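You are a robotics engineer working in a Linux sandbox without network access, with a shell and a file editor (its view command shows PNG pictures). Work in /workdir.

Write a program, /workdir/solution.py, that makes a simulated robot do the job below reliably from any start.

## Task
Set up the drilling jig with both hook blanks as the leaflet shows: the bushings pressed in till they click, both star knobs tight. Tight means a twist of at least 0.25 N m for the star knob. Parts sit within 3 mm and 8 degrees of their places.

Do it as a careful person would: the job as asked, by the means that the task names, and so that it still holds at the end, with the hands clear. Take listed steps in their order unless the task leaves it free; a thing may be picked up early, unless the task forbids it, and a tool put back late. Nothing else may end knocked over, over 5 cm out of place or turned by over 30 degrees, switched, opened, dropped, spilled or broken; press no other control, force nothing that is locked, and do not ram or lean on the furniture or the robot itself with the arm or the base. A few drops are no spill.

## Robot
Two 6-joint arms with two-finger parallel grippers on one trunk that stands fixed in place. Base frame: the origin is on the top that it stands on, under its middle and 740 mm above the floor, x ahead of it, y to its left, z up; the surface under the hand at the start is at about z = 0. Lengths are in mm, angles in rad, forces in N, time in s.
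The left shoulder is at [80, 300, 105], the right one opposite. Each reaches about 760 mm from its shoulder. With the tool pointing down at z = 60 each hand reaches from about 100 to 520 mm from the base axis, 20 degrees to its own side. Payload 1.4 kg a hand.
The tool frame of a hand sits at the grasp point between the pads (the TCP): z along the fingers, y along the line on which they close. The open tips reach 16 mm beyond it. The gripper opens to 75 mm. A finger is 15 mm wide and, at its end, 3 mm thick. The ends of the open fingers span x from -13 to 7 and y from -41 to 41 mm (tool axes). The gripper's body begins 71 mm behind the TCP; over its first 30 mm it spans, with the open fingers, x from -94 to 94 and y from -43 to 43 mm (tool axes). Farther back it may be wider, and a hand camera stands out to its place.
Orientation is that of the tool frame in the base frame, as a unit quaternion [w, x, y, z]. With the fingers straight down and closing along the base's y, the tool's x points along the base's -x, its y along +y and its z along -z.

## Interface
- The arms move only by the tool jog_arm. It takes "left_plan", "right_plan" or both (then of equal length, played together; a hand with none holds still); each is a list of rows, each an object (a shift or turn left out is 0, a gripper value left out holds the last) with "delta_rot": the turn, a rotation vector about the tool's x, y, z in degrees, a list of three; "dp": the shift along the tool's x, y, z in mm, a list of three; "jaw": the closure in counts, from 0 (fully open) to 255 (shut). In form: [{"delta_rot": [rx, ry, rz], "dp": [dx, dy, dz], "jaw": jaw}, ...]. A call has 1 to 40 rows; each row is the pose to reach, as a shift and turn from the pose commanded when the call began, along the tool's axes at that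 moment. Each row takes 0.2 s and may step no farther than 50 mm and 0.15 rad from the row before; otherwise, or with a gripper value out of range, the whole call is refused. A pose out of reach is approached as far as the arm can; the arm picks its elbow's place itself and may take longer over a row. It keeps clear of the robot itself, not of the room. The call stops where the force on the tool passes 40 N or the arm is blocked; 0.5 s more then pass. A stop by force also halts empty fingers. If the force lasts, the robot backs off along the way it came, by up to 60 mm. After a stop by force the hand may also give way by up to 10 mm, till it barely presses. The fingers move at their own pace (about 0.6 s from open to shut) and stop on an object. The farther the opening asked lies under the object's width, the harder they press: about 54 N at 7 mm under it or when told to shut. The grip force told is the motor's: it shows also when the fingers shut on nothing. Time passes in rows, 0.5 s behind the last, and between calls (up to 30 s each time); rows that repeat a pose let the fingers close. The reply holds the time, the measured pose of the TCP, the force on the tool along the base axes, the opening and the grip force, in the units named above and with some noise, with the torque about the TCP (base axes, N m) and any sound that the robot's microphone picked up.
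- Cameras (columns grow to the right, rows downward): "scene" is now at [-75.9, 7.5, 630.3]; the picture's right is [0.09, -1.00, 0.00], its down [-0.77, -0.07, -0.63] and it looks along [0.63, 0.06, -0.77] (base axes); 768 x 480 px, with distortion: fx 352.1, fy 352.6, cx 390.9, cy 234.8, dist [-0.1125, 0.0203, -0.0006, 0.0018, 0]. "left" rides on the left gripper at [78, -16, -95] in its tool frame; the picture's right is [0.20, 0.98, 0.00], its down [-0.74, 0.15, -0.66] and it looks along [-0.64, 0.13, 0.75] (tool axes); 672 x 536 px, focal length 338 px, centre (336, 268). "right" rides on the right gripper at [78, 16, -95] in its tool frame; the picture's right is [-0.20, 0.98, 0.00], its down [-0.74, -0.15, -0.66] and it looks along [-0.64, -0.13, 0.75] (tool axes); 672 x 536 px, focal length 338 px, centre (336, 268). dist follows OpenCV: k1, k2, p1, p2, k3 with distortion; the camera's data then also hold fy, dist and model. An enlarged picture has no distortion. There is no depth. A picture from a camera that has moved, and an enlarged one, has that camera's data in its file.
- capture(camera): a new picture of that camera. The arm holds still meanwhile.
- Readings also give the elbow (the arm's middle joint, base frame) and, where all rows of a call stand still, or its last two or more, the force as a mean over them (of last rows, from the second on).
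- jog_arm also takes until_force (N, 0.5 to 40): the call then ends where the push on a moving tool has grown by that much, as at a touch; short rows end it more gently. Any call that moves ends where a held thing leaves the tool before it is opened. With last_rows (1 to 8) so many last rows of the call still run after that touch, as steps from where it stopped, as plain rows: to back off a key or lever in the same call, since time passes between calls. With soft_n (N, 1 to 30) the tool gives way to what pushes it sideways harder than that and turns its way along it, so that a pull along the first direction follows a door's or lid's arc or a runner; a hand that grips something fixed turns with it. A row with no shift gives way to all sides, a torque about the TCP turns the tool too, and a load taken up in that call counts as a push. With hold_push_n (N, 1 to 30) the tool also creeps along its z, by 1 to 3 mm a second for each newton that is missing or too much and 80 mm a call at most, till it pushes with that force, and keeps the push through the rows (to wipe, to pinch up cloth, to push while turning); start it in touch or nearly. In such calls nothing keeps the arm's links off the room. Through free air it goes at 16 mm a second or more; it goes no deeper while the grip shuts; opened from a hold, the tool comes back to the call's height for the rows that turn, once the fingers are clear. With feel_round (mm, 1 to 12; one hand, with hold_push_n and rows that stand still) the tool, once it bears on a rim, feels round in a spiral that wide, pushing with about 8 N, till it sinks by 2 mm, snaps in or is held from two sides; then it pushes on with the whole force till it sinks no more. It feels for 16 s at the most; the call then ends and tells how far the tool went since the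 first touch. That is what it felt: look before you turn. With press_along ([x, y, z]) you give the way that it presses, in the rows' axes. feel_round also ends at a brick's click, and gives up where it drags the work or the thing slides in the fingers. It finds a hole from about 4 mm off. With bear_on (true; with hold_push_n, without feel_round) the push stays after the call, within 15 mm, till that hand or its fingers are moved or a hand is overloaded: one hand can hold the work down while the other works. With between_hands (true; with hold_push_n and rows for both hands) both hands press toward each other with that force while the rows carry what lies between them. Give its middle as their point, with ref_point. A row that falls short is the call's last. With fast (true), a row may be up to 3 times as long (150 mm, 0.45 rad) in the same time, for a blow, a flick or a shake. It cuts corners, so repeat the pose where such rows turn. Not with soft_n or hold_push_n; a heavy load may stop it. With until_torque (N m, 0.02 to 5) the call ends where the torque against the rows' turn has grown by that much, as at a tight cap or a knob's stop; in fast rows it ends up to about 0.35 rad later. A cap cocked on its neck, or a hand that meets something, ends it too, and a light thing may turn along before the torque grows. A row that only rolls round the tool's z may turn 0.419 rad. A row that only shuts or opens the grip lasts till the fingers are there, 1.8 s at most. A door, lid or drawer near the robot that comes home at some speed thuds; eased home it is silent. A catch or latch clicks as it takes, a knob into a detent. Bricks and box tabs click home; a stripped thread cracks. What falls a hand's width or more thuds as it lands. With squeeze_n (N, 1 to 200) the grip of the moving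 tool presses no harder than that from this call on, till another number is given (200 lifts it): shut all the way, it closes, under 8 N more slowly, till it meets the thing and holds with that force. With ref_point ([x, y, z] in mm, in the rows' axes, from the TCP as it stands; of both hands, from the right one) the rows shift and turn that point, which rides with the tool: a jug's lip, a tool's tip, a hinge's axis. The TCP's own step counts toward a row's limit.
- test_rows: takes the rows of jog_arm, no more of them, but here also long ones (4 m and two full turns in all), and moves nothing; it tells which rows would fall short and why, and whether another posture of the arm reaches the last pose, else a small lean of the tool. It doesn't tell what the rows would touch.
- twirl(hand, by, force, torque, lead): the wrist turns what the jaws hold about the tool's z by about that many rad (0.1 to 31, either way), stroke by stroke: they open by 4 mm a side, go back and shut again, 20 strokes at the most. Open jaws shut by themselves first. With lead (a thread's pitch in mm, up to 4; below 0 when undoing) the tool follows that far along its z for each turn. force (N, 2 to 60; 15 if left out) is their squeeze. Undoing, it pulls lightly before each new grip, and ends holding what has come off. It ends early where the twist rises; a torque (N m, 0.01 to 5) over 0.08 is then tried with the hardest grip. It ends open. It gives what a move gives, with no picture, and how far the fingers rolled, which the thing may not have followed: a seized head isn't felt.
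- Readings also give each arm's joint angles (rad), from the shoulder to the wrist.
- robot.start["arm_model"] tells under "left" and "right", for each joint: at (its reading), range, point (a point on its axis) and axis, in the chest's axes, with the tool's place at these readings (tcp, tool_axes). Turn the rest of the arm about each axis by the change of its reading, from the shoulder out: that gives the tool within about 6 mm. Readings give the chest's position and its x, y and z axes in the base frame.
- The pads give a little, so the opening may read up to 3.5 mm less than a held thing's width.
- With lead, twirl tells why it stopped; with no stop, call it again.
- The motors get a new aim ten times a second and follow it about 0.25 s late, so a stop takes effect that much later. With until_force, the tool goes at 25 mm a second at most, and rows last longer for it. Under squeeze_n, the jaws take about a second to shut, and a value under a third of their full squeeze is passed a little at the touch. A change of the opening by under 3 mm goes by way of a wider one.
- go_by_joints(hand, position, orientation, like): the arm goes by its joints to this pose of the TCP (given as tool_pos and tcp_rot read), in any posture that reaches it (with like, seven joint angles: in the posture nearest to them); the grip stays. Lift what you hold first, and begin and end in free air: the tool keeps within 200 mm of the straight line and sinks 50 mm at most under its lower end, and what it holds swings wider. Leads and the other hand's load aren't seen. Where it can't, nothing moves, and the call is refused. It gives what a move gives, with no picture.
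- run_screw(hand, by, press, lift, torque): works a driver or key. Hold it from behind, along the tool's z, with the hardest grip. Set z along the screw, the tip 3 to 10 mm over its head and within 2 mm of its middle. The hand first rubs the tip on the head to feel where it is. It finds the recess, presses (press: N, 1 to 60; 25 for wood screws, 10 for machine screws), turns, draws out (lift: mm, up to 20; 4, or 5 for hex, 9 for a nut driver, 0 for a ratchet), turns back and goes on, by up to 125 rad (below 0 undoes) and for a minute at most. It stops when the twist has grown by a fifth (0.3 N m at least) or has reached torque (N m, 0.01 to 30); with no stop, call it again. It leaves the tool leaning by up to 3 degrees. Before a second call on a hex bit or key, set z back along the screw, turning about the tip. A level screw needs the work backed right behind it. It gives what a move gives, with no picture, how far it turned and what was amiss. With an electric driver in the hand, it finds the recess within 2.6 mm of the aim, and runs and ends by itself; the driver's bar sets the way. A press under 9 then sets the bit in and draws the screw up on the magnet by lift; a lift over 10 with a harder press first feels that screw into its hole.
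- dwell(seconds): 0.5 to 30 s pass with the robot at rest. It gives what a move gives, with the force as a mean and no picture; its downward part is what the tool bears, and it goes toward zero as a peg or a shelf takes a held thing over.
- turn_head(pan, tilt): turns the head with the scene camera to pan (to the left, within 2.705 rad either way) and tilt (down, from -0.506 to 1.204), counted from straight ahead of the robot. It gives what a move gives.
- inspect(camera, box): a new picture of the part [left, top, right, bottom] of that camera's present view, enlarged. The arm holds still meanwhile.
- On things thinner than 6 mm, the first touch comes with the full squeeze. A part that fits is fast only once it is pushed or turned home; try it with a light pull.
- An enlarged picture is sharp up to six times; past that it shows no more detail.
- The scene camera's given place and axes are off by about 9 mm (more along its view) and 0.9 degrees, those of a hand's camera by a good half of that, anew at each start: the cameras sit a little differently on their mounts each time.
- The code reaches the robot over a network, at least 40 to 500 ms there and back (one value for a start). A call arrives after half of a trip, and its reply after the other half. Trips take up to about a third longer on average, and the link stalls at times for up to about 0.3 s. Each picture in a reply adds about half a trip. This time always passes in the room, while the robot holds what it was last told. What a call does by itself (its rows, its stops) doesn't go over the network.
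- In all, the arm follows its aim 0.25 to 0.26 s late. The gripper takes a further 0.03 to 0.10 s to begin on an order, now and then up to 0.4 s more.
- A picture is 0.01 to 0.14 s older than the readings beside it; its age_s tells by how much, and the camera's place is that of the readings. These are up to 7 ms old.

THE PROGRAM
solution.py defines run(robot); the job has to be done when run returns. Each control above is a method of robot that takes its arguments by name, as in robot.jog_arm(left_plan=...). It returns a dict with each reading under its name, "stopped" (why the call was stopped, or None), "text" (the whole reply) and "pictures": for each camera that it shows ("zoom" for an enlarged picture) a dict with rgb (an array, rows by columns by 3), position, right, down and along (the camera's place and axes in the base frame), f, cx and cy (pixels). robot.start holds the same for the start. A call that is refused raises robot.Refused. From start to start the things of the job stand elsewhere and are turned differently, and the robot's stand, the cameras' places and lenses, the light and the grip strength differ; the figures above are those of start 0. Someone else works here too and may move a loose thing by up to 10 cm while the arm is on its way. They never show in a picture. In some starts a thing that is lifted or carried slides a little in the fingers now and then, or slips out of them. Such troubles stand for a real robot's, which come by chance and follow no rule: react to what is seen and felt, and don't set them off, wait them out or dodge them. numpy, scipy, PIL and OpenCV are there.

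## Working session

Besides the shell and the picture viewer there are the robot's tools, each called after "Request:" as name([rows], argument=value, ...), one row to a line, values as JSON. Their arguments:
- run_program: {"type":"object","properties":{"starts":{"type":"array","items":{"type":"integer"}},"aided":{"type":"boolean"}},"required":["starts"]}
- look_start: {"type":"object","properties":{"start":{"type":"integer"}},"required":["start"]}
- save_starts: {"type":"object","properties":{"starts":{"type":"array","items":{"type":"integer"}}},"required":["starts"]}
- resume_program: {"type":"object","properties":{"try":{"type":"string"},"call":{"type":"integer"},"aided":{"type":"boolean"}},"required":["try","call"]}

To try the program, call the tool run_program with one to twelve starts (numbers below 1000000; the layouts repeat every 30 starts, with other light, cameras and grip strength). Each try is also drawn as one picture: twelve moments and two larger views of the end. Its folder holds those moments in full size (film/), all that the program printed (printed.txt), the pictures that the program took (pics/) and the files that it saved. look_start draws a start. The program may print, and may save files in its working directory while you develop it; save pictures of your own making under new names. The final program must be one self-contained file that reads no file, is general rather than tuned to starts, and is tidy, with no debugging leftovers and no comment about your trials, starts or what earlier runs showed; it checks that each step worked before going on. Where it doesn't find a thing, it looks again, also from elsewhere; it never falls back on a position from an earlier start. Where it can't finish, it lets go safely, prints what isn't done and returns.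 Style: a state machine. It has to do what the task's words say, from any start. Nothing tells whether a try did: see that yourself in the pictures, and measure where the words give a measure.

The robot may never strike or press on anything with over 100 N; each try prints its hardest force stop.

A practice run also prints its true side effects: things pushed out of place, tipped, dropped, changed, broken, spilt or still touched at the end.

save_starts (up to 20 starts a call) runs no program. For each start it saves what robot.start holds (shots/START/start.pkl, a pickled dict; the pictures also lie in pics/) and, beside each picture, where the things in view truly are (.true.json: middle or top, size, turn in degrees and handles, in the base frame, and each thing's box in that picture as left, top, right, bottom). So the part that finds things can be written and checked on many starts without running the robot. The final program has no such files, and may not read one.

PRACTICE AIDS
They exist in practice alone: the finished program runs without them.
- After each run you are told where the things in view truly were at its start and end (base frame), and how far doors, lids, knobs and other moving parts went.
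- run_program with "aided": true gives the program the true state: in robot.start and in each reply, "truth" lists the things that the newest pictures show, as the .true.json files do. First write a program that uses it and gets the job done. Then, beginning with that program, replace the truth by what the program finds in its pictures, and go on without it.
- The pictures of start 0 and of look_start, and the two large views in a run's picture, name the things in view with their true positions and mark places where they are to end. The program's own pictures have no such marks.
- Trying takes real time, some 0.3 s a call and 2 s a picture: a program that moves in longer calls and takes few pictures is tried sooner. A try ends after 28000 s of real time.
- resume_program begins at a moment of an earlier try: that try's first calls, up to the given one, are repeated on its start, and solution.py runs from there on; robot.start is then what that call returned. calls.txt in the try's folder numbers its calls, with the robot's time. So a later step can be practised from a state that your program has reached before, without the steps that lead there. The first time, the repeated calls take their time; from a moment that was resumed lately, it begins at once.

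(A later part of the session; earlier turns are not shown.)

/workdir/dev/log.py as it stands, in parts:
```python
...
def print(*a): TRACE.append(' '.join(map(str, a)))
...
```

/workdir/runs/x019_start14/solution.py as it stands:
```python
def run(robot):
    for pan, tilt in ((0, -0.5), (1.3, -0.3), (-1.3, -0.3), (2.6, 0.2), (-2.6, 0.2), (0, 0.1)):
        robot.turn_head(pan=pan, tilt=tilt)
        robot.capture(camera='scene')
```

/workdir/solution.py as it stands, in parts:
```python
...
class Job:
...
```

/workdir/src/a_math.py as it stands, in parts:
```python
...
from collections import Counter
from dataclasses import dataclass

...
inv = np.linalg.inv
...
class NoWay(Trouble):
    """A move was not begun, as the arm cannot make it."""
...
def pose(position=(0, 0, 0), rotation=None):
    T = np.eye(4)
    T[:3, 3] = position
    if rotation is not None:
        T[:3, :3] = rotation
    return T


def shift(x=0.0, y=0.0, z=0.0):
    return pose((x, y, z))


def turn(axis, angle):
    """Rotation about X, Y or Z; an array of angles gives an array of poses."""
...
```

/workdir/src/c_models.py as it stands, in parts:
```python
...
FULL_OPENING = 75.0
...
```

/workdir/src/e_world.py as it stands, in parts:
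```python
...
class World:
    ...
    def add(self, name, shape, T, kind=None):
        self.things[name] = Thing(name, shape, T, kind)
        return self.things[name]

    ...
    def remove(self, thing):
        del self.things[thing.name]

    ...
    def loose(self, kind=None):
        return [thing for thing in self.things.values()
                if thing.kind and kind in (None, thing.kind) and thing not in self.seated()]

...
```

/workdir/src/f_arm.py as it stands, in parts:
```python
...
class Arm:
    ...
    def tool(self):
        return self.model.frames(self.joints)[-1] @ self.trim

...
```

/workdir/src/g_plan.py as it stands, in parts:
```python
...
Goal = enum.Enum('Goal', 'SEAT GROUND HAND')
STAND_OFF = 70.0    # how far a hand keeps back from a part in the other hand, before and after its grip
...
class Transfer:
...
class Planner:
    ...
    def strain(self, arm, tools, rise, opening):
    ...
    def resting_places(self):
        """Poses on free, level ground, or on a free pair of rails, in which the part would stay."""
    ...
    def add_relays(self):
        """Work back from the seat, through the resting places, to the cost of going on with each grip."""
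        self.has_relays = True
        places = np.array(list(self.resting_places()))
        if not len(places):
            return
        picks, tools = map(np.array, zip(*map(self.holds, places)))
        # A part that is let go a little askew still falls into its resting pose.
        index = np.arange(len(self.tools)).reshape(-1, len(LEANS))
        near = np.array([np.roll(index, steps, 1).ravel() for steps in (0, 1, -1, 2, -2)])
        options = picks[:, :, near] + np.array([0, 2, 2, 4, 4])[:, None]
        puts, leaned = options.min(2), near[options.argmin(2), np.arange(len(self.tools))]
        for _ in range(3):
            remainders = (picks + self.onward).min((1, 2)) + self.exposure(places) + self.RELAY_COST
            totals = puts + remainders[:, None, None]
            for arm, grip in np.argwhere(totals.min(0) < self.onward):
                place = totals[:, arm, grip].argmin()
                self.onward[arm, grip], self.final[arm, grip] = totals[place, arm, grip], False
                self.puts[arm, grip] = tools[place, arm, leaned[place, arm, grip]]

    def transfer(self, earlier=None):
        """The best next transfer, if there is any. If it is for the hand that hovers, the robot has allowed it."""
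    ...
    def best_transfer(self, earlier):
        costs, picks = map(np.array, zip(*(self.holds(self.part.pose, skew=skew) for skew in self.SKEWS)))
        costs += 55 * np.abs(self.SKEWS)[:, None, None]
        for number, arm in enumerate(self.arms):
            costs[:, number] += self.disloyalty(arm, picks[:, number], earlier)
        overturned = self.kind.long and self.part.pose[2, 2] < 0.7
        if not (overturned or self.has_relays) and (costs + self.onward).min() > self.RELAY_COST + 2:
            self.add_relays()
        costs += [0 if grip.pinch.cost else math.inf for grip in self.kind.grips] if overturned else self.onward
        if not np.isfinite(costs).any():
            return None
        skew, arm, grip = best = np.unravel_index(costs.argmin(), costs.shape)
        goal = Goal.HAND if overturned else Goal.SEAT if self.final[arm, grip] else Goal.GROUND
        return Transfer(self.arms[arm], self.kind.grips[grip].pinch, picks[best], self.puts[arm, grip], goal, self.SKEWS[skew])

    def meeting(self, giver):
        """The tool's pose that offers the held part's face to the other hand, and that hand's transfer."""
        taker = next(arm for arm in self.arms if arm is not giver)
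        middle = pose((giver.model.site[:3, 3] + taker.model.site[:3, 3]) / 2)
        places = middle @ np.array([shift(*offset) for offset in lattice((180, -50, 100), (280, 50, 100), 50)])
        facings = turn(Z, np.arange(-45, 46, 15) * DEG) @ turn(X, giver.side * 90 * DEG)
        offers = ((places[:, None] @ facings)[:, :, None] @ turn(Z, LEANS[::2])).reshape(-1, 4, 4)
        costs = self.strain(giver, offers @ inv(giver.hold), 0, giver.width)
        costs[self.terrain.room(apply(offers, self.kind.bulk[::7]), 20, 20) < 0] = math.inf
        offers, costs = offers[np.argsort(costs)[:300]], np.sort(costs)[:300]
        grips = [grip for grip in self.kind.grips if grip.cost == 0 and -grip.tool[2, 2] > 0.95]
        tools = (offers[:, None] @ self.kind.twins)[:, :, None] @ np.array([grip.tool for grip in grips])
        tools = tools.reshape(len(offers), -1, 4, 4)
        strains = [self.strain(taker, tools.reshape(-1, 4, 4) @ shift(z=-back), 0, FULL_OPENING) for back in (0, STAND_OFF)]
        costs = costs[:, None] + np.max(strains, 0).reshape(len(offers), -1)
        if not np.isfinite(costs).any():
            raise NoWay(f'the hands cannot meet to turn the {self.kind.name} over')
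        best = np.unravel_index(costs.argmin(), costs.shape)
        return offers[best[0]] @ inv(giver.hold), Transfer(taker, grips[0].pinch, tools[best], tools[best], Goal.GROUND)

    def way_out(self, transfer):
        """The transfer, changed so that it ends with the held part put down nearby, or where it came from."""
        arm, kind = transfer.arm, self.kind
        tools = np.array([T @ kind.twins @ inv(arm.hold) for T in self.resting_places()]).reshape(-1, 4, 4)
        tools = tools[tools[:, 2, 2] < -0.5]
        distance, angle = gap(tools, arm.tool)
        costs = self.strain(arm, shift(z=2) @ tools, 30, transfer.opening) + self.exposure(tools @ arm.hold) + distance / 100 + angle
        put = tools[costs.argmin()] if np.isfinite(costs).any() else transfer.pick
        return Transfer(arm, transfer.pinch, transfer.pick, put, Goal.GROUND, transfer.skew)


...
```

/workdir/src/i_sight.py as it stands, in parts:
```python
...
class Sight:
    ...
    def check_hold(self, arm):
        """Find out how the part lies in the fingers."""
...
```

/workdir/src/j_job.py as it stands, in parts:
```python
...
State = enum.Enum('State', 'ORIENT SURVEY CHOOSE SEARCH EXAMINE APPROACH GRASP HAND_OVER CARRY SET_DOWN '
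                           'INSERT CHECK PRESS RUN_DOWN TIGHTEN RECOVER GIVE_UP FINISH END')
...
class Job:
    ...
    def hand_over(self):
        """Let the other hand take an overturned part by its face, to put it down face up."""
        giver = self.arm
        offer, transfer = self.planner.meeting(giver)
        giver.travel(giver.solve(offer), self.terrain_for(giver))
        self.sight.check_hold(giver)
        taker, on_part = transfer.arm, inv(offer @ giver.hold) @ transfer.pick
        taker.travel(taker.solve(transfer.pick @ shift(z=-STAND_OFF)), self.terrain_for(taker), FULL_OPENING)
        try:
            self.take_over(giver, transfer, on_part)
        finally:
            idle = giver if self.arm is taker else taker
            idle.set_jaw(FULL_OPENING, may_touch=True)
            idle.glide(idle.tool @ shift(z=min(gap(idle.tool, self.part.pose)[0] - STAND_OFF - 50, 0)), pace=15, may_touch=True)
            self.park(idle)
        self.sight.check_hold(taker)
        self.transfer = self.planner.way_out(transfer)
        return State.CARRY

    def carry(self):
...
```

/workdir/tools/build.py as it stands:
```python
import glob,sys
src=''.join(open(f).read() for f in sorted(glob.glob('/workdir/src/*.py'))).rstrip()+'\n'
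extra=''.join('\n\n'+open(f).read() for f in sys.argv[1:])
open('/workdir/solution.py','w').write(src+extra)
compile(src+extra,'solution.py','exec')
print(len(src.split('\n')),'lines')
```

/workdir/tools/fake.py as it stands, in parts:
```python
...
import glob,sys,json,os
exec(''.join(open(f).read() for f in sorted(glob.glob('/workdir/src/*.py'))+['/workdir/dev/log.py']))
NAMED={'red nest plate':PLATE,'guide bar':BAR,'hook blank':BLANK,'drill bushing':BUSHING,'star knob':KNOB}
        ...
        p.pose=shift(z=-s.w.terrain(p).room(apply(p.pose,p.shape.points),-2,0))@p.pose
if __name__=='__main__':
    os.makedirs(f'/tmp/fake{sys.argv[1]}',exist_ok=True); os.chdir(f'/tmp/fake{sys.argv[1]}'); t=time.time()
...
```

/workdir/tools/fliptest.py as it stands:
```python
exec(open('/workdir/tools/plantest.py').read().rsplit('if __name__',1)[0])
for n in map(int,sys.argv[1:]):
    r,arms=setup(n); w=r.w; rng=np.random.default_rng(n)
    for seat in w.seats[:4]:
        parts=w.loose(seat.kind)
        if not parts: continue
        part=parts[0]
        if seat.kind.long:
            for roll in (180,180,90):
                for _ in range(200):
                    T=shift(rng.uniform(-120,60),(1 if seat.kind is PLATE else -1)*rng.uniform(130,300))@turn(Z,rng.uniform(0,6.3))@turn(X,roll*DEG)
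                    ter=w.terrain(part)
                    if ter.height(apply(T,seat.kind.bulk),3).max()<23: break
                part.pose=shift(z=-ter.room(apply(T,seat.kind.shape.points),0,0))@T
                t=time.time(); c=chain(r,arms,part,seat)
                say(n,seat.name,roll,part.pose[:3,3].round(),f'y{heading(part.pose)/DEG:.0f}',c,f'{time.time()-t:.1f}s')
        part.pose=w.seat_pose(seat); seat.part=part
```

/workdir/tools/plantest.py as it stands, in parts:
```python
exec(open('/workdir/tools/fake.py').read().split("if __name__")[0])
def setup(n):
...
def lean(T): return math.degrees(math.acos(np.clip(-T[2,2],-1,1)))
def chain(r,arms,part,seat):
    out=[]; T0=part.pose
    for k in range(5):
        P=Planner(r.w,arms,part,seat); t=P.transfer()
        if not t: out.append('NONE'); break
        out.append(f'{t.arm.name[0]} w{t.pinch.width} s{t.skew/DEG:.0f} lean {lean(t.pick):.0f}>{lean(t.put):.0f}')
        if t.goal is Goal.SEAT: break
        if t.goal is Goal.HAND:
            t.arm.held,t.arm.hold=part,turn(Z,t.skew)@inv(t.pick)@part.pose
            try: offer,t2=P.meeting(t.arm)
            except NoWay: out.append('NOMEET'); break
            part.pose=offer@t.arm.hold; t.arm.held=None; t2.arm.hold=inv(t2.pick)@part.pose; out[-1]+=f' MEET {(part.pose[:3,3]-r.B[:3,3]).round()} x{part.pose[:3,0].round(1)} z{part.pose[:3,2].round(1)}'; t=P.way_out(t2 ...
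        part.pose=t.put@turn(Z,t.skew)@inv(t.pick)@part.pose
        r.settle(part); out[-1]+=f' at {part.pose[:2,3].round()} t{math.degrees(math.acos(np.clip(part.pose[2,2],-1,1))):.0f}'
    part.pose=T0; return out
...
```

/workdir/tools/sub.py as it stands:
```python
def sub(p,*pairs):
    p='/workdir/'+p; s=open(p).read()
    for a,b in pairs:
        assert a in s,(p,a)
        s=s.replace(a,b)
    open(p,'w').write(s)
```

```bash
cd /workdir; export OMP_NUM_THREADS=1; python - <<'E'
exec(open('tools/sub.py').read())
sub('src/g_plan.py',
("""        grips = [grip for grip in self.kind.grips if grip.cost == 0 and -grip.tool[2, 2] > 0.95]
        tools = (offers[:, None] @ self.kind.twins)[:, :, None] @ np.array([grip.tool for grip in grips])
        tools = tools.reshape(len(offers), -1, 4, 4)
        strains = [self.strain(taker, tools.reshape(-1, 4, 4) @ shift(z=-back), 0, FULL_OPENING) for back in (0, STAND_OFF)]
        costs = costs[:, None] + np.max(strains, 0).reshape(len(offers), -1)
        if not np.isfinite(costs).any():
            raise NoWay(f'the hands cannot meet to turn the {self.kind.name} over')
        best = np.unravel_index(costs.argmin(), costs.shape)
        return offers[best[0]] @ inv(giver.hold), Transfer(taker, grips[0].pinch, tools[best], tools[best], Goal.GROUND)
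""",
"""        grips = np.flatnonzero((self.costs == 0) & (-self.tools[:, 2, 2] > 0.95))
        picks = (offers[:, None] @ self.kind.twins)[:, :, None] @ self.tools[grips]
        strains = [self.strain(taker, picks.reshape(-1, 4, 4) @ shift(z=-back), 0, FULL_OPENING) for back in (0, STAND_OFF)]
        self.add_relays()
        costs = costs[:, None, None] + np.max(strains, 0).reshape(picks.shape[:3]) + self.onward[self.arms.index(taker), grips]
        if not np.isfinite(costs).any():
            raise NoWay(f'the hands cannot meet to turn the {self.kind.name} over')
        offer, _, grip = best = np.unravel_index(costs.argmin(), costs.shape)
        return offers[offer] @ inv(giver.hold), self.going_on(self.arms.index(taker), grips[grip], picks[best])
"""),
("""        goal = Goal.HAND if overturned else Goal.SEAT if self.final[arm, grip] else Goal.GROUND
        return Transfer(self.arms[arm], self.kind.grips[grip].pinch, picks[best], self.puts[arm, grip], goal, self.SKEWS[skew])
""",
"""        transfer = replace(self.going_on(arm, grip, picks[best]), skew=self.SKEWS[skew])
        return replace(transfer, goal=Goal.HAND) if overturned else transfer

    def going_on(self, arm, grip, pick):
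        \"\"\"The transfer that begins with the arm and the grip of these numbers.\"\"\"
        goal = Goal.SEAT if self.final[arm, grip] else Goal.GROUND
        return Transfer(self.arms[arm], self.kind.grips[grip].pinch, pick, self.puts[arm, grip], goal)
"""),
("""        self.has_relays = True
        places = np.array(list(self.resting_places()))
        if not len(places):
            return
""",
"""        places = np.array([] if self.has_relays else list(self.resting_places()))
        self.has_relays = True
        if not len(places):
            return
"""),
("if not (overturned or self.has_relays) and (costs","if not overturned and (costs"),
("""        put = tools[costs.argmin()] if np.isfinite(costs).any() else transfer.pick
        return Transfer(arm, transfer.pinch, transfer.pick, put, Goal.GROUND, transfer.skew)
""","""        return replace(transfer, put=tools[costs.argmin()] if np.isfinite(costs).any() else transfer.pick, goal=Goal.GROUND)
"""))
sub('src/a_math.py',("from dataclasses import dataclass","from dataclasses import dataclass, replace"))
sub('src/j_job.py',("""        self.sight.check_hold(taker)
        self.transfer = self.planner.way_out(transfer)
        return State.CARRY
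""","""        self.sight.check_hold(taker)
        return State.CARRY
"""),("take an overturned part by its face, to put it down face up.","take an overturned part by its face."))
sub('tools/plantest.py',("t=P.way_out(t2); t.pick=t2.pick\n","t=t2\n        if t.goal is Goal.SEAT: out[-1]+=f' SEAT lean {lean(t.put):.0f}'; break\n"))
E
time python tools/fliptest.py 0 1 2 3 4 5 6 7 8 9 10 11 12 13 14 15 16 17 18 19 | cut -c1-220 | awk '{print}' | grep -v SEAT | head -40
```

```text
0 nest plate 180 [ -5. 176.  23.] y15 ['l w52 s0 lean 0>180 MEET [340.  50. 205.] x[-0.8 -0.2  0.5] z[ 0.3 -1.   0. ] at [-200. -165.] t0', 'l w52 s0 lean 8>8'] 0.4s
0 nest plate 180 [-117.  268.   23.] y-31 ['l w52 s0 lean 15>165 MEET [240.  50. 205.] x[-0.4 -0.2  0.9] z[ 0.5 -0.9  0. ] at [-200. -165.] t0', 'l w52 s0 lean 7>8'] 0.4s
0 nest plate 90 [-11. 254.  45.] y-164 ['l w8 s0 lean 0>90 MEET [240.  50. 205.] x[0.5 0.  0.9] z[ 0. -1.  0.] at [-200. -165.] t0', 'l w52 s0 lean 15>15 at [-50. 275.] t0', 'l w52 s0 lean 0>0'] 0.7s
1 nest plate 180 [-28. 292.  23.] y52 ['l w52 s0 lean 0>180 MEET [340.  50. 205.] x[-0.8 -0.2  0.5] z[ 0.3 -1.   0. ] at [-200.   55.] t0', 'l w52 s0 lean 8>8'] 0.5s
1 nest plate 180 [ 51. 183.  23.] y153 ['l w52 s0 lean 0>180 MEET [290. -50. 205.] x[-0. -0. -1.] z[-0.3 -1.   0. ] at [-200.   55.] t0', 'l w52 s0 lean 7>8'] 0.5s
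1 nest plate 90 [ 29. 200.  45.] y-162 ['l w8 s0 lean 8>90 MEET [240.  50. 205.] x[0.3 0.  1. ] z[ 0. -1.  0.] at [-200.   55.] t0', 'l w52 s0 lean 30>30'] 0.7s
2 nest plate 180 [-103.  232.   23.] y-97 ['r w52 s0 lean 0>180 MEET [290.  50. 205.] x[ 0.  0. -1.] z[-0.3  1.   0. ] at [  0. 200.] t0', 'r w52 s0 lean 7>8'] 0.4s
2 nest plate 180 [ -2. 226.  15.] y54 ['l w52 s0 lean 0>180 MEET [240.  50. 205.] x[-0.3 -0.  -1. ] z[ 0. -1.  0.] at [  0. 200.] t0', 'r w52 s0 lean 8>8'] 0.4s
2 nest plate 90 [-42. 244.  37.] y153 ['l w8 s0 lean 0>90 MEET [290.  50. 205.] x[0.5 0.  0.9] z[ 0. -1.  0.] at [  0. 200.] t0', 'r w52 s0 lean 8>8'] 0.4s
3 nest plate 180 [-100.  197.   23.] y-173 ['l w52 s0 lean 0>180 MEET [240.  50. 205.] x[-0. -0. -1.] z[ 0. -1.  0.] at [-100.    0.] t0', 'l w52 s0 lean 8>8'] 0.4s
3 nest plate 180 [  5. 180.  23.] y1 ['l w52 s0 lean 0>180 MEET [340.  50. 205.] x[-0.8 -0.2  0.5] z[ 0.3 -1.   0. ] at [-100.    0.] t0', 'r w52 s0 lean 8>8'] 0.4s
3 nest plate 90 [ 41. 229.  45.] y170 ['l w8 s0 lean 0>90 MEET [240.  50. 205.] x[0.5 0.  0.9] z[ 0. -1.  0.] at [-100.   -0.] t0', 'l w52 s0 lean 8>8 at [-50. 275.] t0', 'l w52 s0 lean 8>8'] 0.6s
4 nest plate 180 [ 50. 217.  23.] y-8 ['l w52 s0 lean 0>180 MEET [290. -50. 205.] x[-0.9  0.2  0.3] z[-0.3 -1.   0. ] at [-100.    0.] t0', 'l w52 s0 lean 7>8'] 0.6s
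4 nest plate 180 [-105.  233.   23.] y136 ['l w52 s0 lean 0>180 MEET [240.  50. 205.] x[-0. -0. -1.] z[ 0. -1.  0.] at [-100.    0.] t0', 'l w52 s0 lean 8>8'] 0.6s
4 nest plate 90 [-43. 264.  37.] y-5 ['l w8 s0 lean 0>90 MEET [340.   0. 205.] x[0. 0. 1.] z[-0.5 -0.9  0. ] at [-200.   55.] t0', 'l w52 s0 lean 30>30'] 0.6s
5 nest plate 180 [ 32. 197.  23.] y178 ['l w52 s0 lean 0>180 MEET [290. -50. 205.] x[-0. -0. -1.] z[-0.3 -1.   0. ] at [-200.  110.] t0', 'r w52 s0 lean 7>8'] 0.5s
5 nest plate 180 [ 32. 193.  23.] y-17 ['l w52 s0 lean 0>180 MEET [290. -50. 205.] x[-0.9  0.2  0.3] z[-0.3 -1.   0. ] at [-200.  110.] t0', 'r w52 s0 lean 7>8'] 0.5s
5 nest plate 90 [-77. 256.  45.] y-117 ['l w8 s0 lean 0>90 MEET [290.  50. 205.] x[0.9 0.  0.5] z[ 0. -1.  0.] at [ -0. 200.] t0', 'l w52 s0 lean 15>15'] 0.5s
6 nest plate 180 [-53. 298.  23.] y-132 ['l w52 s0 lean 0>180 MEET [240.  50. 205.] x[-0. -0. -1.] z[ 0. -1.  0.] at [  0. 200.] t0', 'l w52 s0 lean 8>8'] 0.4s
6 nest plate 180 [-118.  296.   23.] y-61 ['l w52 s0 lean 15>165 MEET [240.  50. 205.] x[0.3 0.  1. ] z[ 0. -1.  0.] at [  0. 200.] t0', 'r w52 s0 lean 23>22'] 0.4s
6 nest plate 90 [-98. 162.  37.] y179 ['l w8 s0 lean 0>90 MEET [290.  50. 205.] x[0.9 0.  0.5] z[ 0. -1.  0.] at [ -0. 200.] t0', 'l w52 s0 lean 8>8'] 0.4s
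7 nest plate 180 [ -7. 283.  15.] y-80 ['l w52 s0 lean 0>180 MEET [340. -50. 205.] x[-0.9  0.   0.5] z[ 0. -1.  0.] at [  0. 200.] t0', 'r w52 s0 lean 7>8'] 0.4s
7 nest plate 180 [-119.  270.   23.] y-72 ['l w52 s0 lean 0>180 MEET [340.  50. 205.] x[-0.8 -0.2  0.5] z[ 0.3 -1.   0. ] at [  0. 200.] t0', 'r w52 s0 lean 8>8'] 0.4s
7 nest plate 90 [-74. 206.  45.] y-178 ['l w8 s0 lean 0>90 MEET [240.  50. 205.] x[0.5 0.  0.9] z[-0. -1.  0.] at [  0. 200.] t0', 'r w52 s0 lean 8>8'] 0.4s
8 nest plate 180 [-41. 193.  23.] y39 ['l w52 s0 lean 0>180 MEET [340.  50. 205.] x[-0.8 -0.2  0.5] z[ 0.3 -1.   0. ] at [-200.   55.] t0', 'l w52 s0 lean 8>8'] 0.4s
8 nest plate 180 [-44. 174.  23.] y-147 ['l w52 s0 lean 0>180 MEET [240.  50. 205.] x[-0. -0. -1.] z[ 0. -1.  0.] at [-200.   55.] t0', 'l w52 s0 lean 8>8'] 0.4s
8 nest plate 90 [-49. 235.  37.] y163 ['l w8 s0 lean 0>90 MEET [240.  50. 205.] x[0.5 0.  0.9] z[ 0. -1.  0.] at [-200.   55.] t0', 'l w52 s0 lean 30>30'] 0.5s
9 nest plate 180 [-41. 212.  23.] y24 ['l w52 s0 lean 0>180 MEET [340.  50. 205.] x[-0.8 -0.2  0.5] z[ 0.3 -1.   0. ] at [-200. -110.] t0', 'l w52 s0 lean 8>8'] 0.5s
9 nest plate 180 [-119.  271.   15.] y-5 ['l w52 s0 lean 30>150 MEET [240.  50. 205.] x[-0.4 -0.2  0.9] z[ 0.5 -0.9  0. ] at [-200. -110.] t0', 'l w52 s0 lean 8>8'] 0.5s
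9 nest plate 90 [-66. 256.  37.] y101 ['l w8 s0 lean 0>90 MEET [290.  50. 205.] x[0.5 0.  0.9] z[-0. -1.  0.] at [-200. -110.] t0', 'l w52 s0 lean 0>8 at [-50. 275.] t0', 'l w52 s0 lean 8>8'] 0.8s
10 nest plate 180 [-93. 217.  23.] y49 ['l w52 s0 lean 0>180 MEET [340.  50. 205.] x[-0.8 -0.2  0.5] z[ 0.3 -1.   0. ] at [-200.  165.] t0', 'r w52 s0 lean 8>8'] 0.6s
10 nest plate 180 [  4. 273.  23.] y154 ['l w52 s0 lean 0>180 MEET [240.  50. 205.] x[-0. -0. -1.] z[ 0. -1.  0.] at [-200.  165.] t0', 'r w52 s0 lean 8>8'] 0.5s
10 nest plate 90 [ 52. 270.  45.] y122 ['l w8 s0 lean 8>90 MEET [240.   0. 205.] x[0.3 0.  1. ] z[ 0. -1.  0.] at [  0. 200.] t0', 'r w52 s0 lean 30>30'] 0.5s
11 nest plate 180 [-97. 215.  23.] y-143 ['r w52 s0 lean 0>180 MEET [290.  50. 205.] x[ 0.  0. -1.] z[-0.3  1.   0. ] at [  0. 200.] t0', 'r w52 s0 lean 7>8'] 0.4s
11 nest plate 180 [ -8. 193.  23.] y-175 ['l w52 s0 lean 0>180 MEET [240.  50. 205.] x[-0.3 -0.  -1. ] z[ 0. -1.  0.] at [  0. 200.] t0', 'r w52 s0 lean 8>8'] 0.3s
11 nest plate 90 [ 22. 244.  45.] y-175 ['l w8 s0 lean 8>90 MEET [290.  50. 205.] x[0.5 0.  0.9] z[ 0. -1.  0.] at [  0. 200.] t0', 'r w52 s0 lean 8>8'] 0.3s
12 nest plate 180 [-75. 291.  23.] y68 ['l w52 s0 lean 0>180 MEET [240.  50. 205.] x[0. 0. 1.] z[ 0. -1.  0.] at [-200.  -55.] t0', 'l w52 s0 lean 0>0'] 0.5s
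12 nest plate 180 [-38. 210.  23.] y-25 ['l w52 s0 lean 0>180 MEET [240.  50. 205.] x[0. 0. 1.] z[ 0. -1.  0.] at [-200.  -55.] t0', 'l w52 s0 lean 0>0'] 0.5s
12 nest plate 90 [-108.  289.   37.] y-126 ['l w8 s0 lean 0>90 MEET [240.  50. 205.] x[0.5 0.  0.9] z[ 0. -1.  0.] at [-200.  -55.] t0', 'l w52 s0 lean 0>0'] 0.5s
13 nest plate 180 [ 36. 275.  23.] y-67 ['l w52 s0 lean 0>180 MEET [240.  50. 205.] x[0. 0. 1.] z[-0. -1.  0.] at [  0. 200.] t0', 'l w52 s0 lean 8>8 at [-50. 275.] t0', 'l w52 s0 lean 8>8'] 0.7s
real	1m11.788s
user	1m11.395s
sys	0m0.390s
```

```bash
cd /workdir; export OMP_NUM_THREADS=1; cat > dev/flip.py <<'E'
# ---- development only: truly turn the plate and the bar over once, by making believe that they lie upside down
FLIPPED, DONE = set(), set()
def flip_model(kind, part):
    for name in ('vertices', 'middles', 'normals', 'points', 'tangents'): getattr(kind.shape, name)[:] *= (1, -1, -1)
    for m in {id(x): x for v in kind.marks.values() for x in v}.values(): m[:] *= (1, -1, -1)
    part.pose = part.pose @ turn(X, math.pi)
_choose, _hand_over, _set_down = Job.choose, Job.hand_over, Job.set_down
def choose(self):
    seat = next((s for s in self.world.seats if not s.done), None)
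    if seat and seat.kind.long and seat.kind not in DONE and seat.kind not in FLIPPED and self.world.loose(seat.kind):
        FLIPPED.add(seat.kind); flip_model(seat.kind, self.world.loose(seat.kind)[0]); print(' MAKE BELIEVE', seat.name)
    return _choose(self)
def hand_over(self):
    state = _hand_over(self)
    if self.part.kind in FLIPPED and self.transfer.goal is Goal.SEAT: self.transfer = self.planner.way_out(self.transfer)
    return state
def set_down(self):
    state = _set_down(self); kind = self.part.kind
    if kind in FLIPPED and self.part.pose[2, 2] > .7:
        FLIPPED.discard(kind); DONE.add(kind); flip_model(kind, self.part); print(' TRULY FLIPPED', self.part.pose[:3, 3]); self.world.remove(self.part); self.visits.clear()
        return State.SURVEY
    return state
Job.choose, Job.hand_over, Job.set_down = choose, hand_over, set_down
E
(time python tools/fake.py 8) 2>&1 | tail -8 & (time python tools/fake.py 13 0.05) 2>&1 | tail -8; wait
```

```text
The jig is set up.
sim 683s real 55s pictures 111 []

real	0m56.222s
user	0m55.483s
sys	0m0.387s
carry: the left arm was stopped: the held thing left the tool / insert: the drill bushing is not seen in the fingers / The jig is set up.
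sim 704s real 75s pictures 133 []

real	1m17.021s
user	1m16.364s
sys	0m0.275s
```

```bash
cd /workdir; export OMP_NUM_THREADS=1; python tools/build.py dev/log.py dev/flip.py; python - <<'E'
import re
s=open('/workdir/tools/fake.py').read()
exec(s.replace("+['/workdir/dev/log.py']","+['/workdir/dev/log.py','/workdir/dev/flip.py']").split("if __name__")[0])
print('ok')
E
```

```text
2259 lines
```

Request:
run_program(starts=[38,41,42,47])

```text
start 38: the program ran to its end; ended at 1069 s after 537 calls; force stops 0; side effects: none; picture: runs/026_start38/film.png
truly, at the start (base frame, mm): red nest plate middle [358.0, 248.0, 23.0], turned 0.0 degrees; guide bar middle [358.0, -132.0, 24.0], turned 0.0 degrees; hook blank middle [234.0, 337.0, 21.0], turned -18.0 degrees; hook blank middle [342.0, 359.0, 21.0], turned -129.0 degrees; drill bushing middle [259.0, -257.0, 20.0], turned 53.0 degrees; star knob middle [325.0, -287.0, 24.0], turned -103.0 degrees; drill bushing middle [200.0, -232.0, 9.0], turned 67.0 degrees; star knob middle [212.0, -45.0, 13.0], turned 136.0 degrees; jig base middle [373.0, 48.0, 41.0], turned -90.0 degrees; jig build board middle [358.0, 48.0, 11.0], turned -90.0 degrees; drilling jig leaflet middle [624.0, 65.0, 133.0], turned -91.0 degrees
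truly, at the end (base frame, mm): red nest plate middle [376.0, 49.0, 33.0], turned -90.0 degrees; guide bar middle [369.0, 49.0, 53.0], turned 90.0 degrees; hook blank middle [376.0, 7.0, 38.0], turned -90.0 degrees; hook blank middle [377.0, 92.0, 38.0], turned -90.0 degrees; drill bushing middle [368.0, 6.0, 58.0], turned -173.0 degrees; star knob middle [367.0, -49.0, 70.0], turned -107.0 degrees; drill bushing middle [369.0, 92.0, 58.0], turned -144.0 degrees; star knob middle [369.0, 147.0, 70.0], turned 92.0 degrees
hand_over: the right arm cannot reach there / hand_over: the right arm cannot reach there / The jig is set up.

start 41: the program ran to its end; ended at 1006 s after 508 calls; force stops 0; side effects: none; picture: runs/026_start41/film.png
truly, at the start (base frame, mm): red nest plate middle [308.0, 98.0, 23.0], turned 0.0 degrees; guide bar middle [308.0, -282.0, 24.0], turned 0.0 degrees; hook blank middle [378.0, 277.0, 10.0], turned -72.0 degrees; hook blank middle [178.0, 1.0, 21.0], turned 135.0 degrees; star knob middle [393.0, -385.0, 24.0], turned 76.0 degrees; drill bushing middle [429.0, -125.0, 20.0], turned -133.0 degrees; star knob middle [336.0, -482.0, 13.0], turned -88.0 degrees; jig base middle [323.0, -102.0, 41.0], turned -90.0 degrees; jig build board middle [308.0, -102.0, 11.0], turned -90.0 degrees; drilling jig leaflet middle [561.0, -101.0, 133.0], turned -92.0 degrees
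truly, at the end (base frame, mm): red nest plate middle [326.0, -101.0, 33.0], turned -91.0 degrees; guide bar middle [319.0, -101.0, 53.0], turned 89.0 degrees; hook blank middle [326.0, -58.0, 38.0], turned -91.0 degrees; hook blank middle [326.0, -144.0, 38.0], turned -90.0 degrees; drill bushing middle [319.0, -58.0, 58.0], turned -79.0 degrees; star knob middle [319.0, -3.0, 70.0], turned 110.0 degrees; drill bushing middle [318.0, -144.0, 58.0], turned 121.0 degrees; star knob middle [317.0, -199.0, 70.0], turned -148.0 degrees
hand_over: the left arm cannot reach there / The jig is set up.

start 42: the program ran to its end; ended at 298 s after 98 calls; force stops 0; side effects: none; picture: runs/026_start42/film.png
truly, at the start (base frame, mm): red nest plate middle [358.0, 348.0, 23.0], turned 0.0 degrees; guide bar middle [358.0, -32.0, 24.0], turned 0.0 degrees; hook blank middle [239.0, 260.0, 21.0], turned -33.0 degrees; hook blank middle [395.0, 484.0, 21.0], turned -62.0 degrees; drill bushing middle [203.0, -155.0, 9.0], turned -171.0 degrees; star knob middle [260.0, 68.0, 24.0], turned -131.0 degrees; drill bushing middle [316.0, -148.0, 20.0], turned -144.0 degrees; star knob middle [337.0, -246.0, 13.0], turned -158.0 degrees; jig base middle [373.0, 148.0, 41.0], turned -90.0 degrees; jig build board middle [358.0, 148.0, 11.0], turned -90.0 degrees; drilling jig leaflet middle [615.0, 162.0, 133.0], turned -91.0 degrees
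truly, at the end (base frame, mm): red nest plate middle [295.0, 100.0, 25.0], turned 103.0 degrees; guide bar middle [358.0, -32.0, 24.0], turned 0.0 degrees; hook blank middle [239.0, 260.0, 21.0], turned -33.0 degrees; hook blank middle [395.0, 484.0, 21.0], turned -62.0 degrees; drill bushing middle [203.0, -155.0, 9.0], turned -171.0 degrees; star knob middle [257.0, 65.0, 24.0], turned -130.0 degrees; drill bushing middle [316.0, -148.0, 20.0], turned -144.0 degrees; star knob middle [337.0, -246.0, 13.0], turned -158.0 degrees
hand_over: the left arm cannot reach there / approach: the nest plate is not where it was seen / Not done: the nest plate is not in place; the left blank is not in place; the right blank is not in place; the

start 47: the program ran to its end; ended at 1307 s after 558 calls; force stops 0; side effects: none; picture: runs/026_start47/film.png
truly, at the start (base frame, mm): red nest plate middle [358.0, 248.0, 23.0], turned 0.0 degrees; guide bar middle [358.0, -132.0, 24.0], turned 0.0 degrees; hook blank middle [473.0, 428.0, 10.0], turned -45.0 degrees; hook blank middle [262.0, 407.0, 16.0], turned -169.0 degrees; drill bushing middle [209.0, -173.0, 9.0], turned -56.0 degrees; star knob middle [204.0, -282.0, 13.0], turned -81.0 degrees; drill bushing middle [211.0, -116.0, 9.0], turned -7.0 degrees; star knob middle [275.0, -337.0, 13.0], turned -133.0 degrees; jig base middle [373.0, 48.0, 41.0], turned -90.0 degrees; jig build board middle [358.0, 48.0, 11.0], turned -90.0 degrees; drilling jig leaflet middle [620.0, 3.0, 133.0], turned -92.0 degrees
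truly, at the end (base frame, mm): red nest plate middle [376.0, 48.0, 33.0], turned -91.0 degrees; guide bar middle [368.0, 48.0, 53.0], turned 89.0 degrees; hook blank middle [376.0, 91.0, 38.0], turned -91.0 degrees; hook blank middle [375.0, 6.0, 38.0], turned -90.0 degrees; drill bushing middle [369.0, 91.0, 58.0], turned 123.0 degrees; star knob middle [370.0, 147.0, 70.0], turned -1.0 degrees; drill bushing middle [368.0, 5.0, 58.0], turned -34.0 degrees; star knob middle [367.0, -49.0, 70.0], turned -112.0 degrees
hand_over: the right arm cannot reach there / carry: the left arm was stopped: it fell short / The jig is set up.
```

```bash
cd /workdir; cat tools/tr.sh; cut -c1-210 runs/026_start42/trace.txt | sed -n 20,140p
```

```text
#!/bin/bash
# usage: tr.sh RUN first_state last_state [all]
f=$(ls -d /workdir/runs/$1*|head -1)/trace.txt
if [ -z "$2" ]; then grep -v '^    #\|^      ' $f | cut -c1-150; exit; fi
awk -v a=$2 -v b=$3 '/^== \[/{split($2,p,/[][]/); n=p[2]+0} n>=a&&n<=b' $f | { if [ -z "$4" ]; then grep -v ' board sup 0\.[6-9]\| base sup 0\.[6-9]'; else cat; fi; } | sed -E "s/ +/ /g; s/\[ /[/g; s/ jog_a//; s/ [0-9.]+s$//; s/'//g; s/hold_push_n: /hp/; s/_(left|right|zoom).png//; s/; the commanded pose.*//" | cut -c1-230
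      find1 019_zoom.png nest plate red 1.0s | 0.92 [ -0.1 200.8  23.1] t0 y-0
      find2 020_zoom.png nest plate red 0.0s
      find3 018_zoom.png hook blank blank 0.5s | 0.93 [ 37.9 337.2  20.3] t0 y-63 | 0.84 [-118.5  112.1   20.5] t0 y-32
      find4 019_zoom.png hook blank blank 1.2s | 0.79 [-118.5  112.2   20.3] t0 y-33 | 0.77 [ 38.4 338.   20.5] t0 y-63 | 0.33 [ -84.1 -174.7   36.2] t92 y-0 | 0.18 [ -70.7 -175.    31.1] t90 y-180
      find5 020_zoom.png hook blank blank 0.6s | 0.28 [ -84.6 -174.8   33.8] t92 y-0 | 0.19 [ -70.6 -175.    31.1] t90 y-180
      find6 018_zoom.png guide bar blue 0.0s
      find7 019_zoom.png guide bar blue 1.0s | 0.97 [   0.5 -179.6   23.9] t0 y-180
      find8 020_zoom.png guide bar blue 0.9s | 0.94 [   0.3 -179.7   24.1] t0 y0
      find9 018_zoom.png drill bushing brass 0.0s
      find10 019_zoom.png drill bushing brass 0.6s | 0.92 [-154.8 -302.5    9.1] t0 y2 | 0.88 [ -41.7 -295.5   20.1] t0 y3
      find11 020_zoom.png drill bushing brass 0.5s | 0.91 [-154.6 -302.6    9. ] t0 y2 | 0.90 [ -41.6 -295.5   19.9] t0 y2
      find12 018_zoom.png star knob black 1.1s | 0.26 [-152.5   88.    19. ] t60 y124
      find13 019_zoom.png star knob black 2.7s | 0.93 [-97.4 -79.8  23.5] t0 y13
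      find14 020_zoom.png star knob black 2.4s | 0.91 [-97.4 -79.7  23.4] t0 y13 | 0.85 [ -20.7 -393.2   12.6] t0 y-13
 MAKE BELIEVE nest plate
== [2] call 19 t42 CHOOSE  
== [3] call 19 t42 APPROACH nest plate left lean 0 skew 0 pinch (45, 0, 0) 1 HAND
    #20 t63.4 jog_a l n22  tool [ 47.4  197.5   87.67] F [-2.0, -0.3, 1.2] Tz -0.01 w 65.0 0.0  
      fit231 022_left.png board sup 0.95 n326 [-0.39  2.02  0.35] [ 0.51 -0.22  0.17] 0.1s
      find15 022_left.png nest plate red 1.5s | 0.26 [ -0.2 200.4  23. ] t180 y0
      fit250 022_left.png nest plate 0 sup 0.91 n255 [-0.07 -0.43 -0.12] [-0.1  -0.24  0.28] 0.1s
   misfit [359.1  -1.5]
== [4] call 21 t63 GRASP nest plate left lean 0 skew 0 pinch (45, 0, 0) 1 HAND
    #22 t66.8 jog_a l n2  tool [ 44.73 199.22  54.14] F [-2.5, -0.1, 0.6] Tz 0.02 w 65.0 0.1  
      fit251 024_zoom.png nest plate 0 sup 0.96 n294 [ 0.02 -0.22 -0.1 ] [-0.04  0.17 -0.14] 0.1s
    #24 t69.0 jog_a l n3 {'until_force': 14} tool [ 43.37 201.49  35.97] F [1.3, -0.1, 0.0] Tz 0.0 w 65.0 0.0  
    #25 t70.0 jog_a l n1  tool [ 44.59 200.98  35.61] F [2.5, 0.7, -0.1] Tz -0.05 w 65.0 0.1  
    #26 t71.7 jog_a l n1  tool [ 44.6  200.97  35.13] F [3.5, 0.2, 0.4] Tz -0.05 w 51.1 54.8  
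    #27 t72.9 jog_a l n2  tool [ 45.09 201.    49.96] F [-0.2, -0.3, -2.8] Tz 0.0 w 51.1 54.9  
      fit252 029_zoom.png nest plate 0 sup 0.97 n282 [-0.07  0.58 -0.31] [ 0.21 -0.03 -0.63] 0.1s
== [5] call 28 t73 HAND_OVER nest plate 
    #29 t78.8 jog_a l n21  tool [-117.15  -88.24  249.49] F [2.5, -0.3, 1.4] Tz 0.0 w 51.0 54.5  
      fit253 031_zoom.png nest plate 0 sup 0.86 n269 [2.73 0.28 5.14] [-0.54 -3.93  0.34] 0.1s
      fit254 031_zoom.png nest plate 0 sup 0.99 n297 [ 1.81  0.07 -0.09] [ 1.23 -0.98  0.29] 0.1s
      fit255 031_zoom.png nest plate 0 sup 0.98 n295 [ 0.01 -0.   -0.03] [0.09 0.   0.  ] 0.1s
    #31 t83.3 jog_a r n15  tool [-114.54 -181.02  206.76] F [0.6, 0.1, 1.3] Tz -0.03 w 75.0 0.2  
      fit256 033_right.png nest plate 0 sup 0.97 n306 [-4.33  3.63  0.62] [ 0.93 -0.03  0.78] 0.1s
    #33 t85.6 jog_a r n5  tool [-122.29 -142.9   199.73] F [-0.3, -2.2, -2.1] Tz 0.01 w 75.0 0.0  
      fit257 035_right.png nest plate 0 sup 0.99 n349 [ 0.1  -0.42 -0.03] [0.24 0.01 0.61] 0.1s
    #35 t87.9 jog_a r n5  tool [-122.11 -108.62  203.62] F [0.0, -2.0, -1.0] Tz 0.02 w 75.0 0.2  
    #36 t89.6 jog_a r n1  tool [-121.43 -108.66  203.66] F [-2.2, -3.5, 0.5] Tz 0.03 w 51.2 54.7  
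    #37 t90.8 jog_a l n1  tool [-116.5   -87.62  250.22] F [-0.7, 0.1, 0.3] Tz 0.01 w 75.0 0.1  
hand_over: the left arm cannot reach there
== [6] call 37 t91 RECOVER nest plate 
    #38 t91.8 jog_a r n1  tool [-121.35 -108.68  203.69] F [-1.1, -0.7, -0.6] Tz 0.02 w 51.2 54.4  
== [7] call 38 t92 CARRY nest plate 
    #39 t92.9 jog_a r n1  tool [-118.14 -110.41  223.19] F [0.0, 0.1, -2.0] Tz -0.04 w 51.2 55.2  
    #40 t94.0 jog_a r n1  tool [-118.42 -111.42  219.55] F [-0.3, -0.1, 1.1] Tz 0.01 w 51.2 54.6  
== [8] call 40 t94 SET_DOWN nest plate 
      fit258 042_right.png board sup 0.00 n0 [0. 0. 0.] [0. 0. 0.] 0.0s
      fit259 043_zoom.png nest plate 0 sup 0.97 n340 [-0.97  0.19  0.4 ] [ 0.22 -0.22  0.03] 0.1s
      fit260 043_zoom.png nest plate 0 sup 0.97 n339 [-0.    0.   -0.01] [-0.03  0.01  0.01] 0.1s
    #43 t99.8 jog_a r n19 {'until_force': 8} tool [-115.38 -111.85  128.77] F [-1.1, 0.1, 0.2] Tz 0.03 w 51.2 54.6  
    #44 t101.0 jog_a r n1  tool [-115.61 -112.08  128.29] F [-0.7, -0.9, -0.1] Tz -0.03 w 65.2 0.1  
    #45 t104.5 jog_a r n13  tool [-116.94 -112.07  239.86] F [0.1, -1.9, -4.8] Tz -0.02 w 65.2 0.2  
    #46 t105.4 jog_a r n1  tool [-116.83 -112.71  250.55] F [2.8, 0.3, -4.9] Tz 0.01 w 65.3 0.3  
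== [9] call 46 t105 CHOOSE nest plate 
== [10] call 46 t105 APPROACH nest plate right lean 26 skew 0 pinch (-45, 0, 0) 1 HAND
    #47 t109.4 jog_a l n15  tool [-68.21 145.81 708.6 ] F [0.6, -0.6, -2.8] Tz -0.07 w 75.0 0.2  
    #48 t112.4 jog_a r n11  tool [-116.8  -114.06  258.66] F [0.3, 1.2, 1.2] Tz -0.05 w 65.2 0.1  
      fit261 050_right.png board sup 0.85 n405 [1.98 1.87 0.78] [ 0.66 -0.06  0.02] 0.1s
      find16 050_right.png nest plate red 0.0s
      fit262 050_right.png nest plate 0 sup 0.13 n257 [-0.49 -1.69 -0.18] [ 1.94 -1.86 -0.51] 0.1s
approach: the nest plate is not where it was seen
== [11] call 49 t112 RECOVER nest plate 
    #50 t114.4 jog_a r n1  tool [-119.07 -116.2   256.87] F [0.9, 1.7, 1.8] Tz -0.02 w 75.0 0.2  
== [12] call 50 t114 SURVEY nest plate 
    #51 t118.8 jog_a r n18  tool [ -50.46 -438.49  691.48] F [0.6, 1.0, -0.6] Tz -0.03 w 75.0 0.0  
      find17 053_zoom.png nest plate red 0.7s | 0.67 [-63.4 -48.1  25.1] t159 y103
      find18 054_zoom.png nest plate red 1.0s | 0.69 [-63.4 -47.7  24.9] t158 y103
      find19 055_zoom.png nest plate red 0.8s | 0.64 [-63.8 -47.8  25.7] t159 y103
      find20 053_zoom.png hook blank blank 0.5s | 0.93 [ 37.8 337.   20.4] t0 y-62 | 0.83 [-118.6  112.1   20.5] t0 y-33
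      find21 054_zoom.png hook blank blank 1.2s | 0.79 [ 38.5 338.2  20.3] t0 y-63 | 0.75 [-118.6  112.1   20.5] t0 y-33 | 0.32 [ -84.  -174.8   36.2] t93 y-0 | 0.18 [ -70.7 -175.    31. ] t90 y-180
      find22 055_zoom.png hook blank blank 0.6s | 0.32 [ -83.8 -174.8   36.3] t92 y-1 | 0.19 [ -70.5 -175.    30.8] t90 y-180
      find23 053_zoom.png guide bar blue 0.0s
      find24 054_zoom.png guide bar blue 1.0s | 0.97 [   0.4 -179.6   24. ] t0 y0
      find25 055_zoom.png guide bar blue 0.9s | 0.94 [   0.3 -179.7   24. ] t0 y0
      find26 053_zoom.png drill bushing brass 0.2s | 0.22 [-56.6  10.1  38.9] t124 y14
      find27 054_zoom.png drill bushing brass 0.6s | 0.94 [-154.8 -302.5    9.1] t0 y2 | 0.87 [ -41.6 -295.5   19.9] t0 y3
      find28 055_zoom.png drill bushing brass 0.6s | 0.91 [-154.6 -302.6    9. ] t0 y2 | 0.88 [ -41.6 -295.5   19.9] t0 y2
      find29 053_zoom.png star knob black 2.1s | 0.23 [-150.5   85.6   20. ] t56 y65 | 0.20 [-87.4  13.1  41.4] t82 y-169
      find30 054_zoom.png star knob black 5.5s | 0.81 [-100.8  -83.3   23.5] t0 y14 | 0.60 [-97.6 -83.3  33.1] t166 y159 | 0.24 [-150.3   86.5   18.7] t60 y105
      find31 055_zoom.png star knob black 3.9s | 0.84 [ -20.7 -393.2   12.6] t0 y-13 | 0.84 [-100.6  -83.2   23.5] t0 y14 | 0.65 [-97.3 -83.5  32.7] t169 y160
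== [13] call 54 t119 CHOOSE nest plate 
== [14] call 54 t119 APPROACH nest plate left lean -20 skew 15 pinch (45, 0, 0) 1 HAND
    #55 t146.9 jog_a l n23  tool [-74.62  -6.05 100.61] F [-1.4, 0.9, 0.1] Tz 0.05 w 75.0 0.2  
      fit568 057_left.png board sup 0.95 n529 [2.44 1.17 2.99] [-0.06 -0.39 -0.05] 0.1s
      find32 057_left.png nest plate red 2.1s | 0.87 [-63.1 -48.7  23.4] t158 y103
   misfit [280.9   8.2]
== [15] call 56 t147 EXAMINE nest plate 
    #57 t152.3 jog_a l n8  tool [-83.35 -25.77 128.12] F [1.1, -0.8, -0.8] Tz -0.04 w 75.0 0.0  
      fit587 059_left.png board sup 0.96 n690 [ 0.55 -0.68  0.57] [-0.3   0.05 -0.33] 0.1s
      find33 059_left.png nest plate red 2.1s | 0.84 [-63.1 -48.6  23.8] t158 y103
== [16] call 58 t152 CHOOSE nest plate 
== [17] call 58 t152 EXAMINE nest plate 
    #59 t157.5 jog_a l n7  tool [-90.35 -49.79 130.58] F [-1.3, 1.4, -0.9] Tz -0.03 w 75.0 0.0  
      fit606 061_left.png board sup 0.92 n668 [ 0.41 -0.57  0.23] [-0.24  0.06 -0.12] 0.1s
      find34 061_left.png nest plate red 1.9s | 0.78 [-63.3 -48.2  24.2] t157 y103
== [18] call 60 t158 CHOOSE nest plate 
== [19] call 60 t158 EXAMINE nest plate 
    #61 t165.6 jog_a l n22  tool [-93.06 -57.19 130.71] F [-0.3, 1.3, -0.3] Tz 0.0 w 75.0 0.1  
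      fit625 063_left.png board sup 0.95 n538 [ 0.03 -0.56  0.52] [-0.12 -0.4   0.  ] 0.1s
      find35 063_left.png nest plate red 2.5s | 0.91 [-63.1 -47.5  30.6] t157 y103
== [20] call 62 t166 CHOOSE nest plate 
== [21] call 62 t166 APPROACH nest plate left lean 0 skew 0 pinch (45, 0, 0) 1 HAND
    #63 t172.1 jog_a l n12  tool [-77.48  -2.92 105.06] F [0.3, 0.0, 0.5] Tz -0.06 w 65.0 0.0  
      fit644 065_left.png board sup 0.93 n655 [1.61 0.6  0.33] [ 0.08 -0.11  0.29] 0.1s
      find36 065_left.png nest plate red 2.2s | 0.87 [-63.  -48.8  23.6] t158 y103
   misfit [281.    8.5]
== [22] call 64 t172 EXAMINE nest plate 
    #65 t177.1 jog_a l n5  tool [-59.36 -20.24 128.64] F [-2.6, 0.9, -1.8] Tz 0.03 w 75.0 0.0  
      fit663 067_left.png board sup 0.98 n512 [ 0.08 -0.58 -0.31] [-0.14  0.12  0.08] 0.1s
      find37 067_left.png nest plate red 2.3s | 0.71 [-63.8 -45.   28.8] t158 y103
== [23] call 66 t177 CHOOSE nest plate 
== [24] call 66 t177 APPROACH nest plate left lean 0 skew 0 pinch (45, 0, 0) 1 HAND
    #67 t182.2 jog_a l n5  tool [-80.78  -3.23 101.99] F [1.4, -1.0, 0.9] Tz -0.01 w 65.0 0.1  
      fit682 069_left.png board sup 0.94 n677 [ 0.24 -0.83  0.49] [-0.04 -0.03 -0.08] 0.1s
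      find38 069_left.png nest plate red 2.3s | 0.86 [-63.  -48.6  23.7] t158 y103
   misfit [280.9   8.7]
== [25] call 68 t182 EXAMINE nest plate 
    #69 t190.7 jog_a l n22  tool [-54.96 -19.54 129.24] F [2.7, -0.4, 2.1] Tz -0.02 w 75.0 0.1  
```

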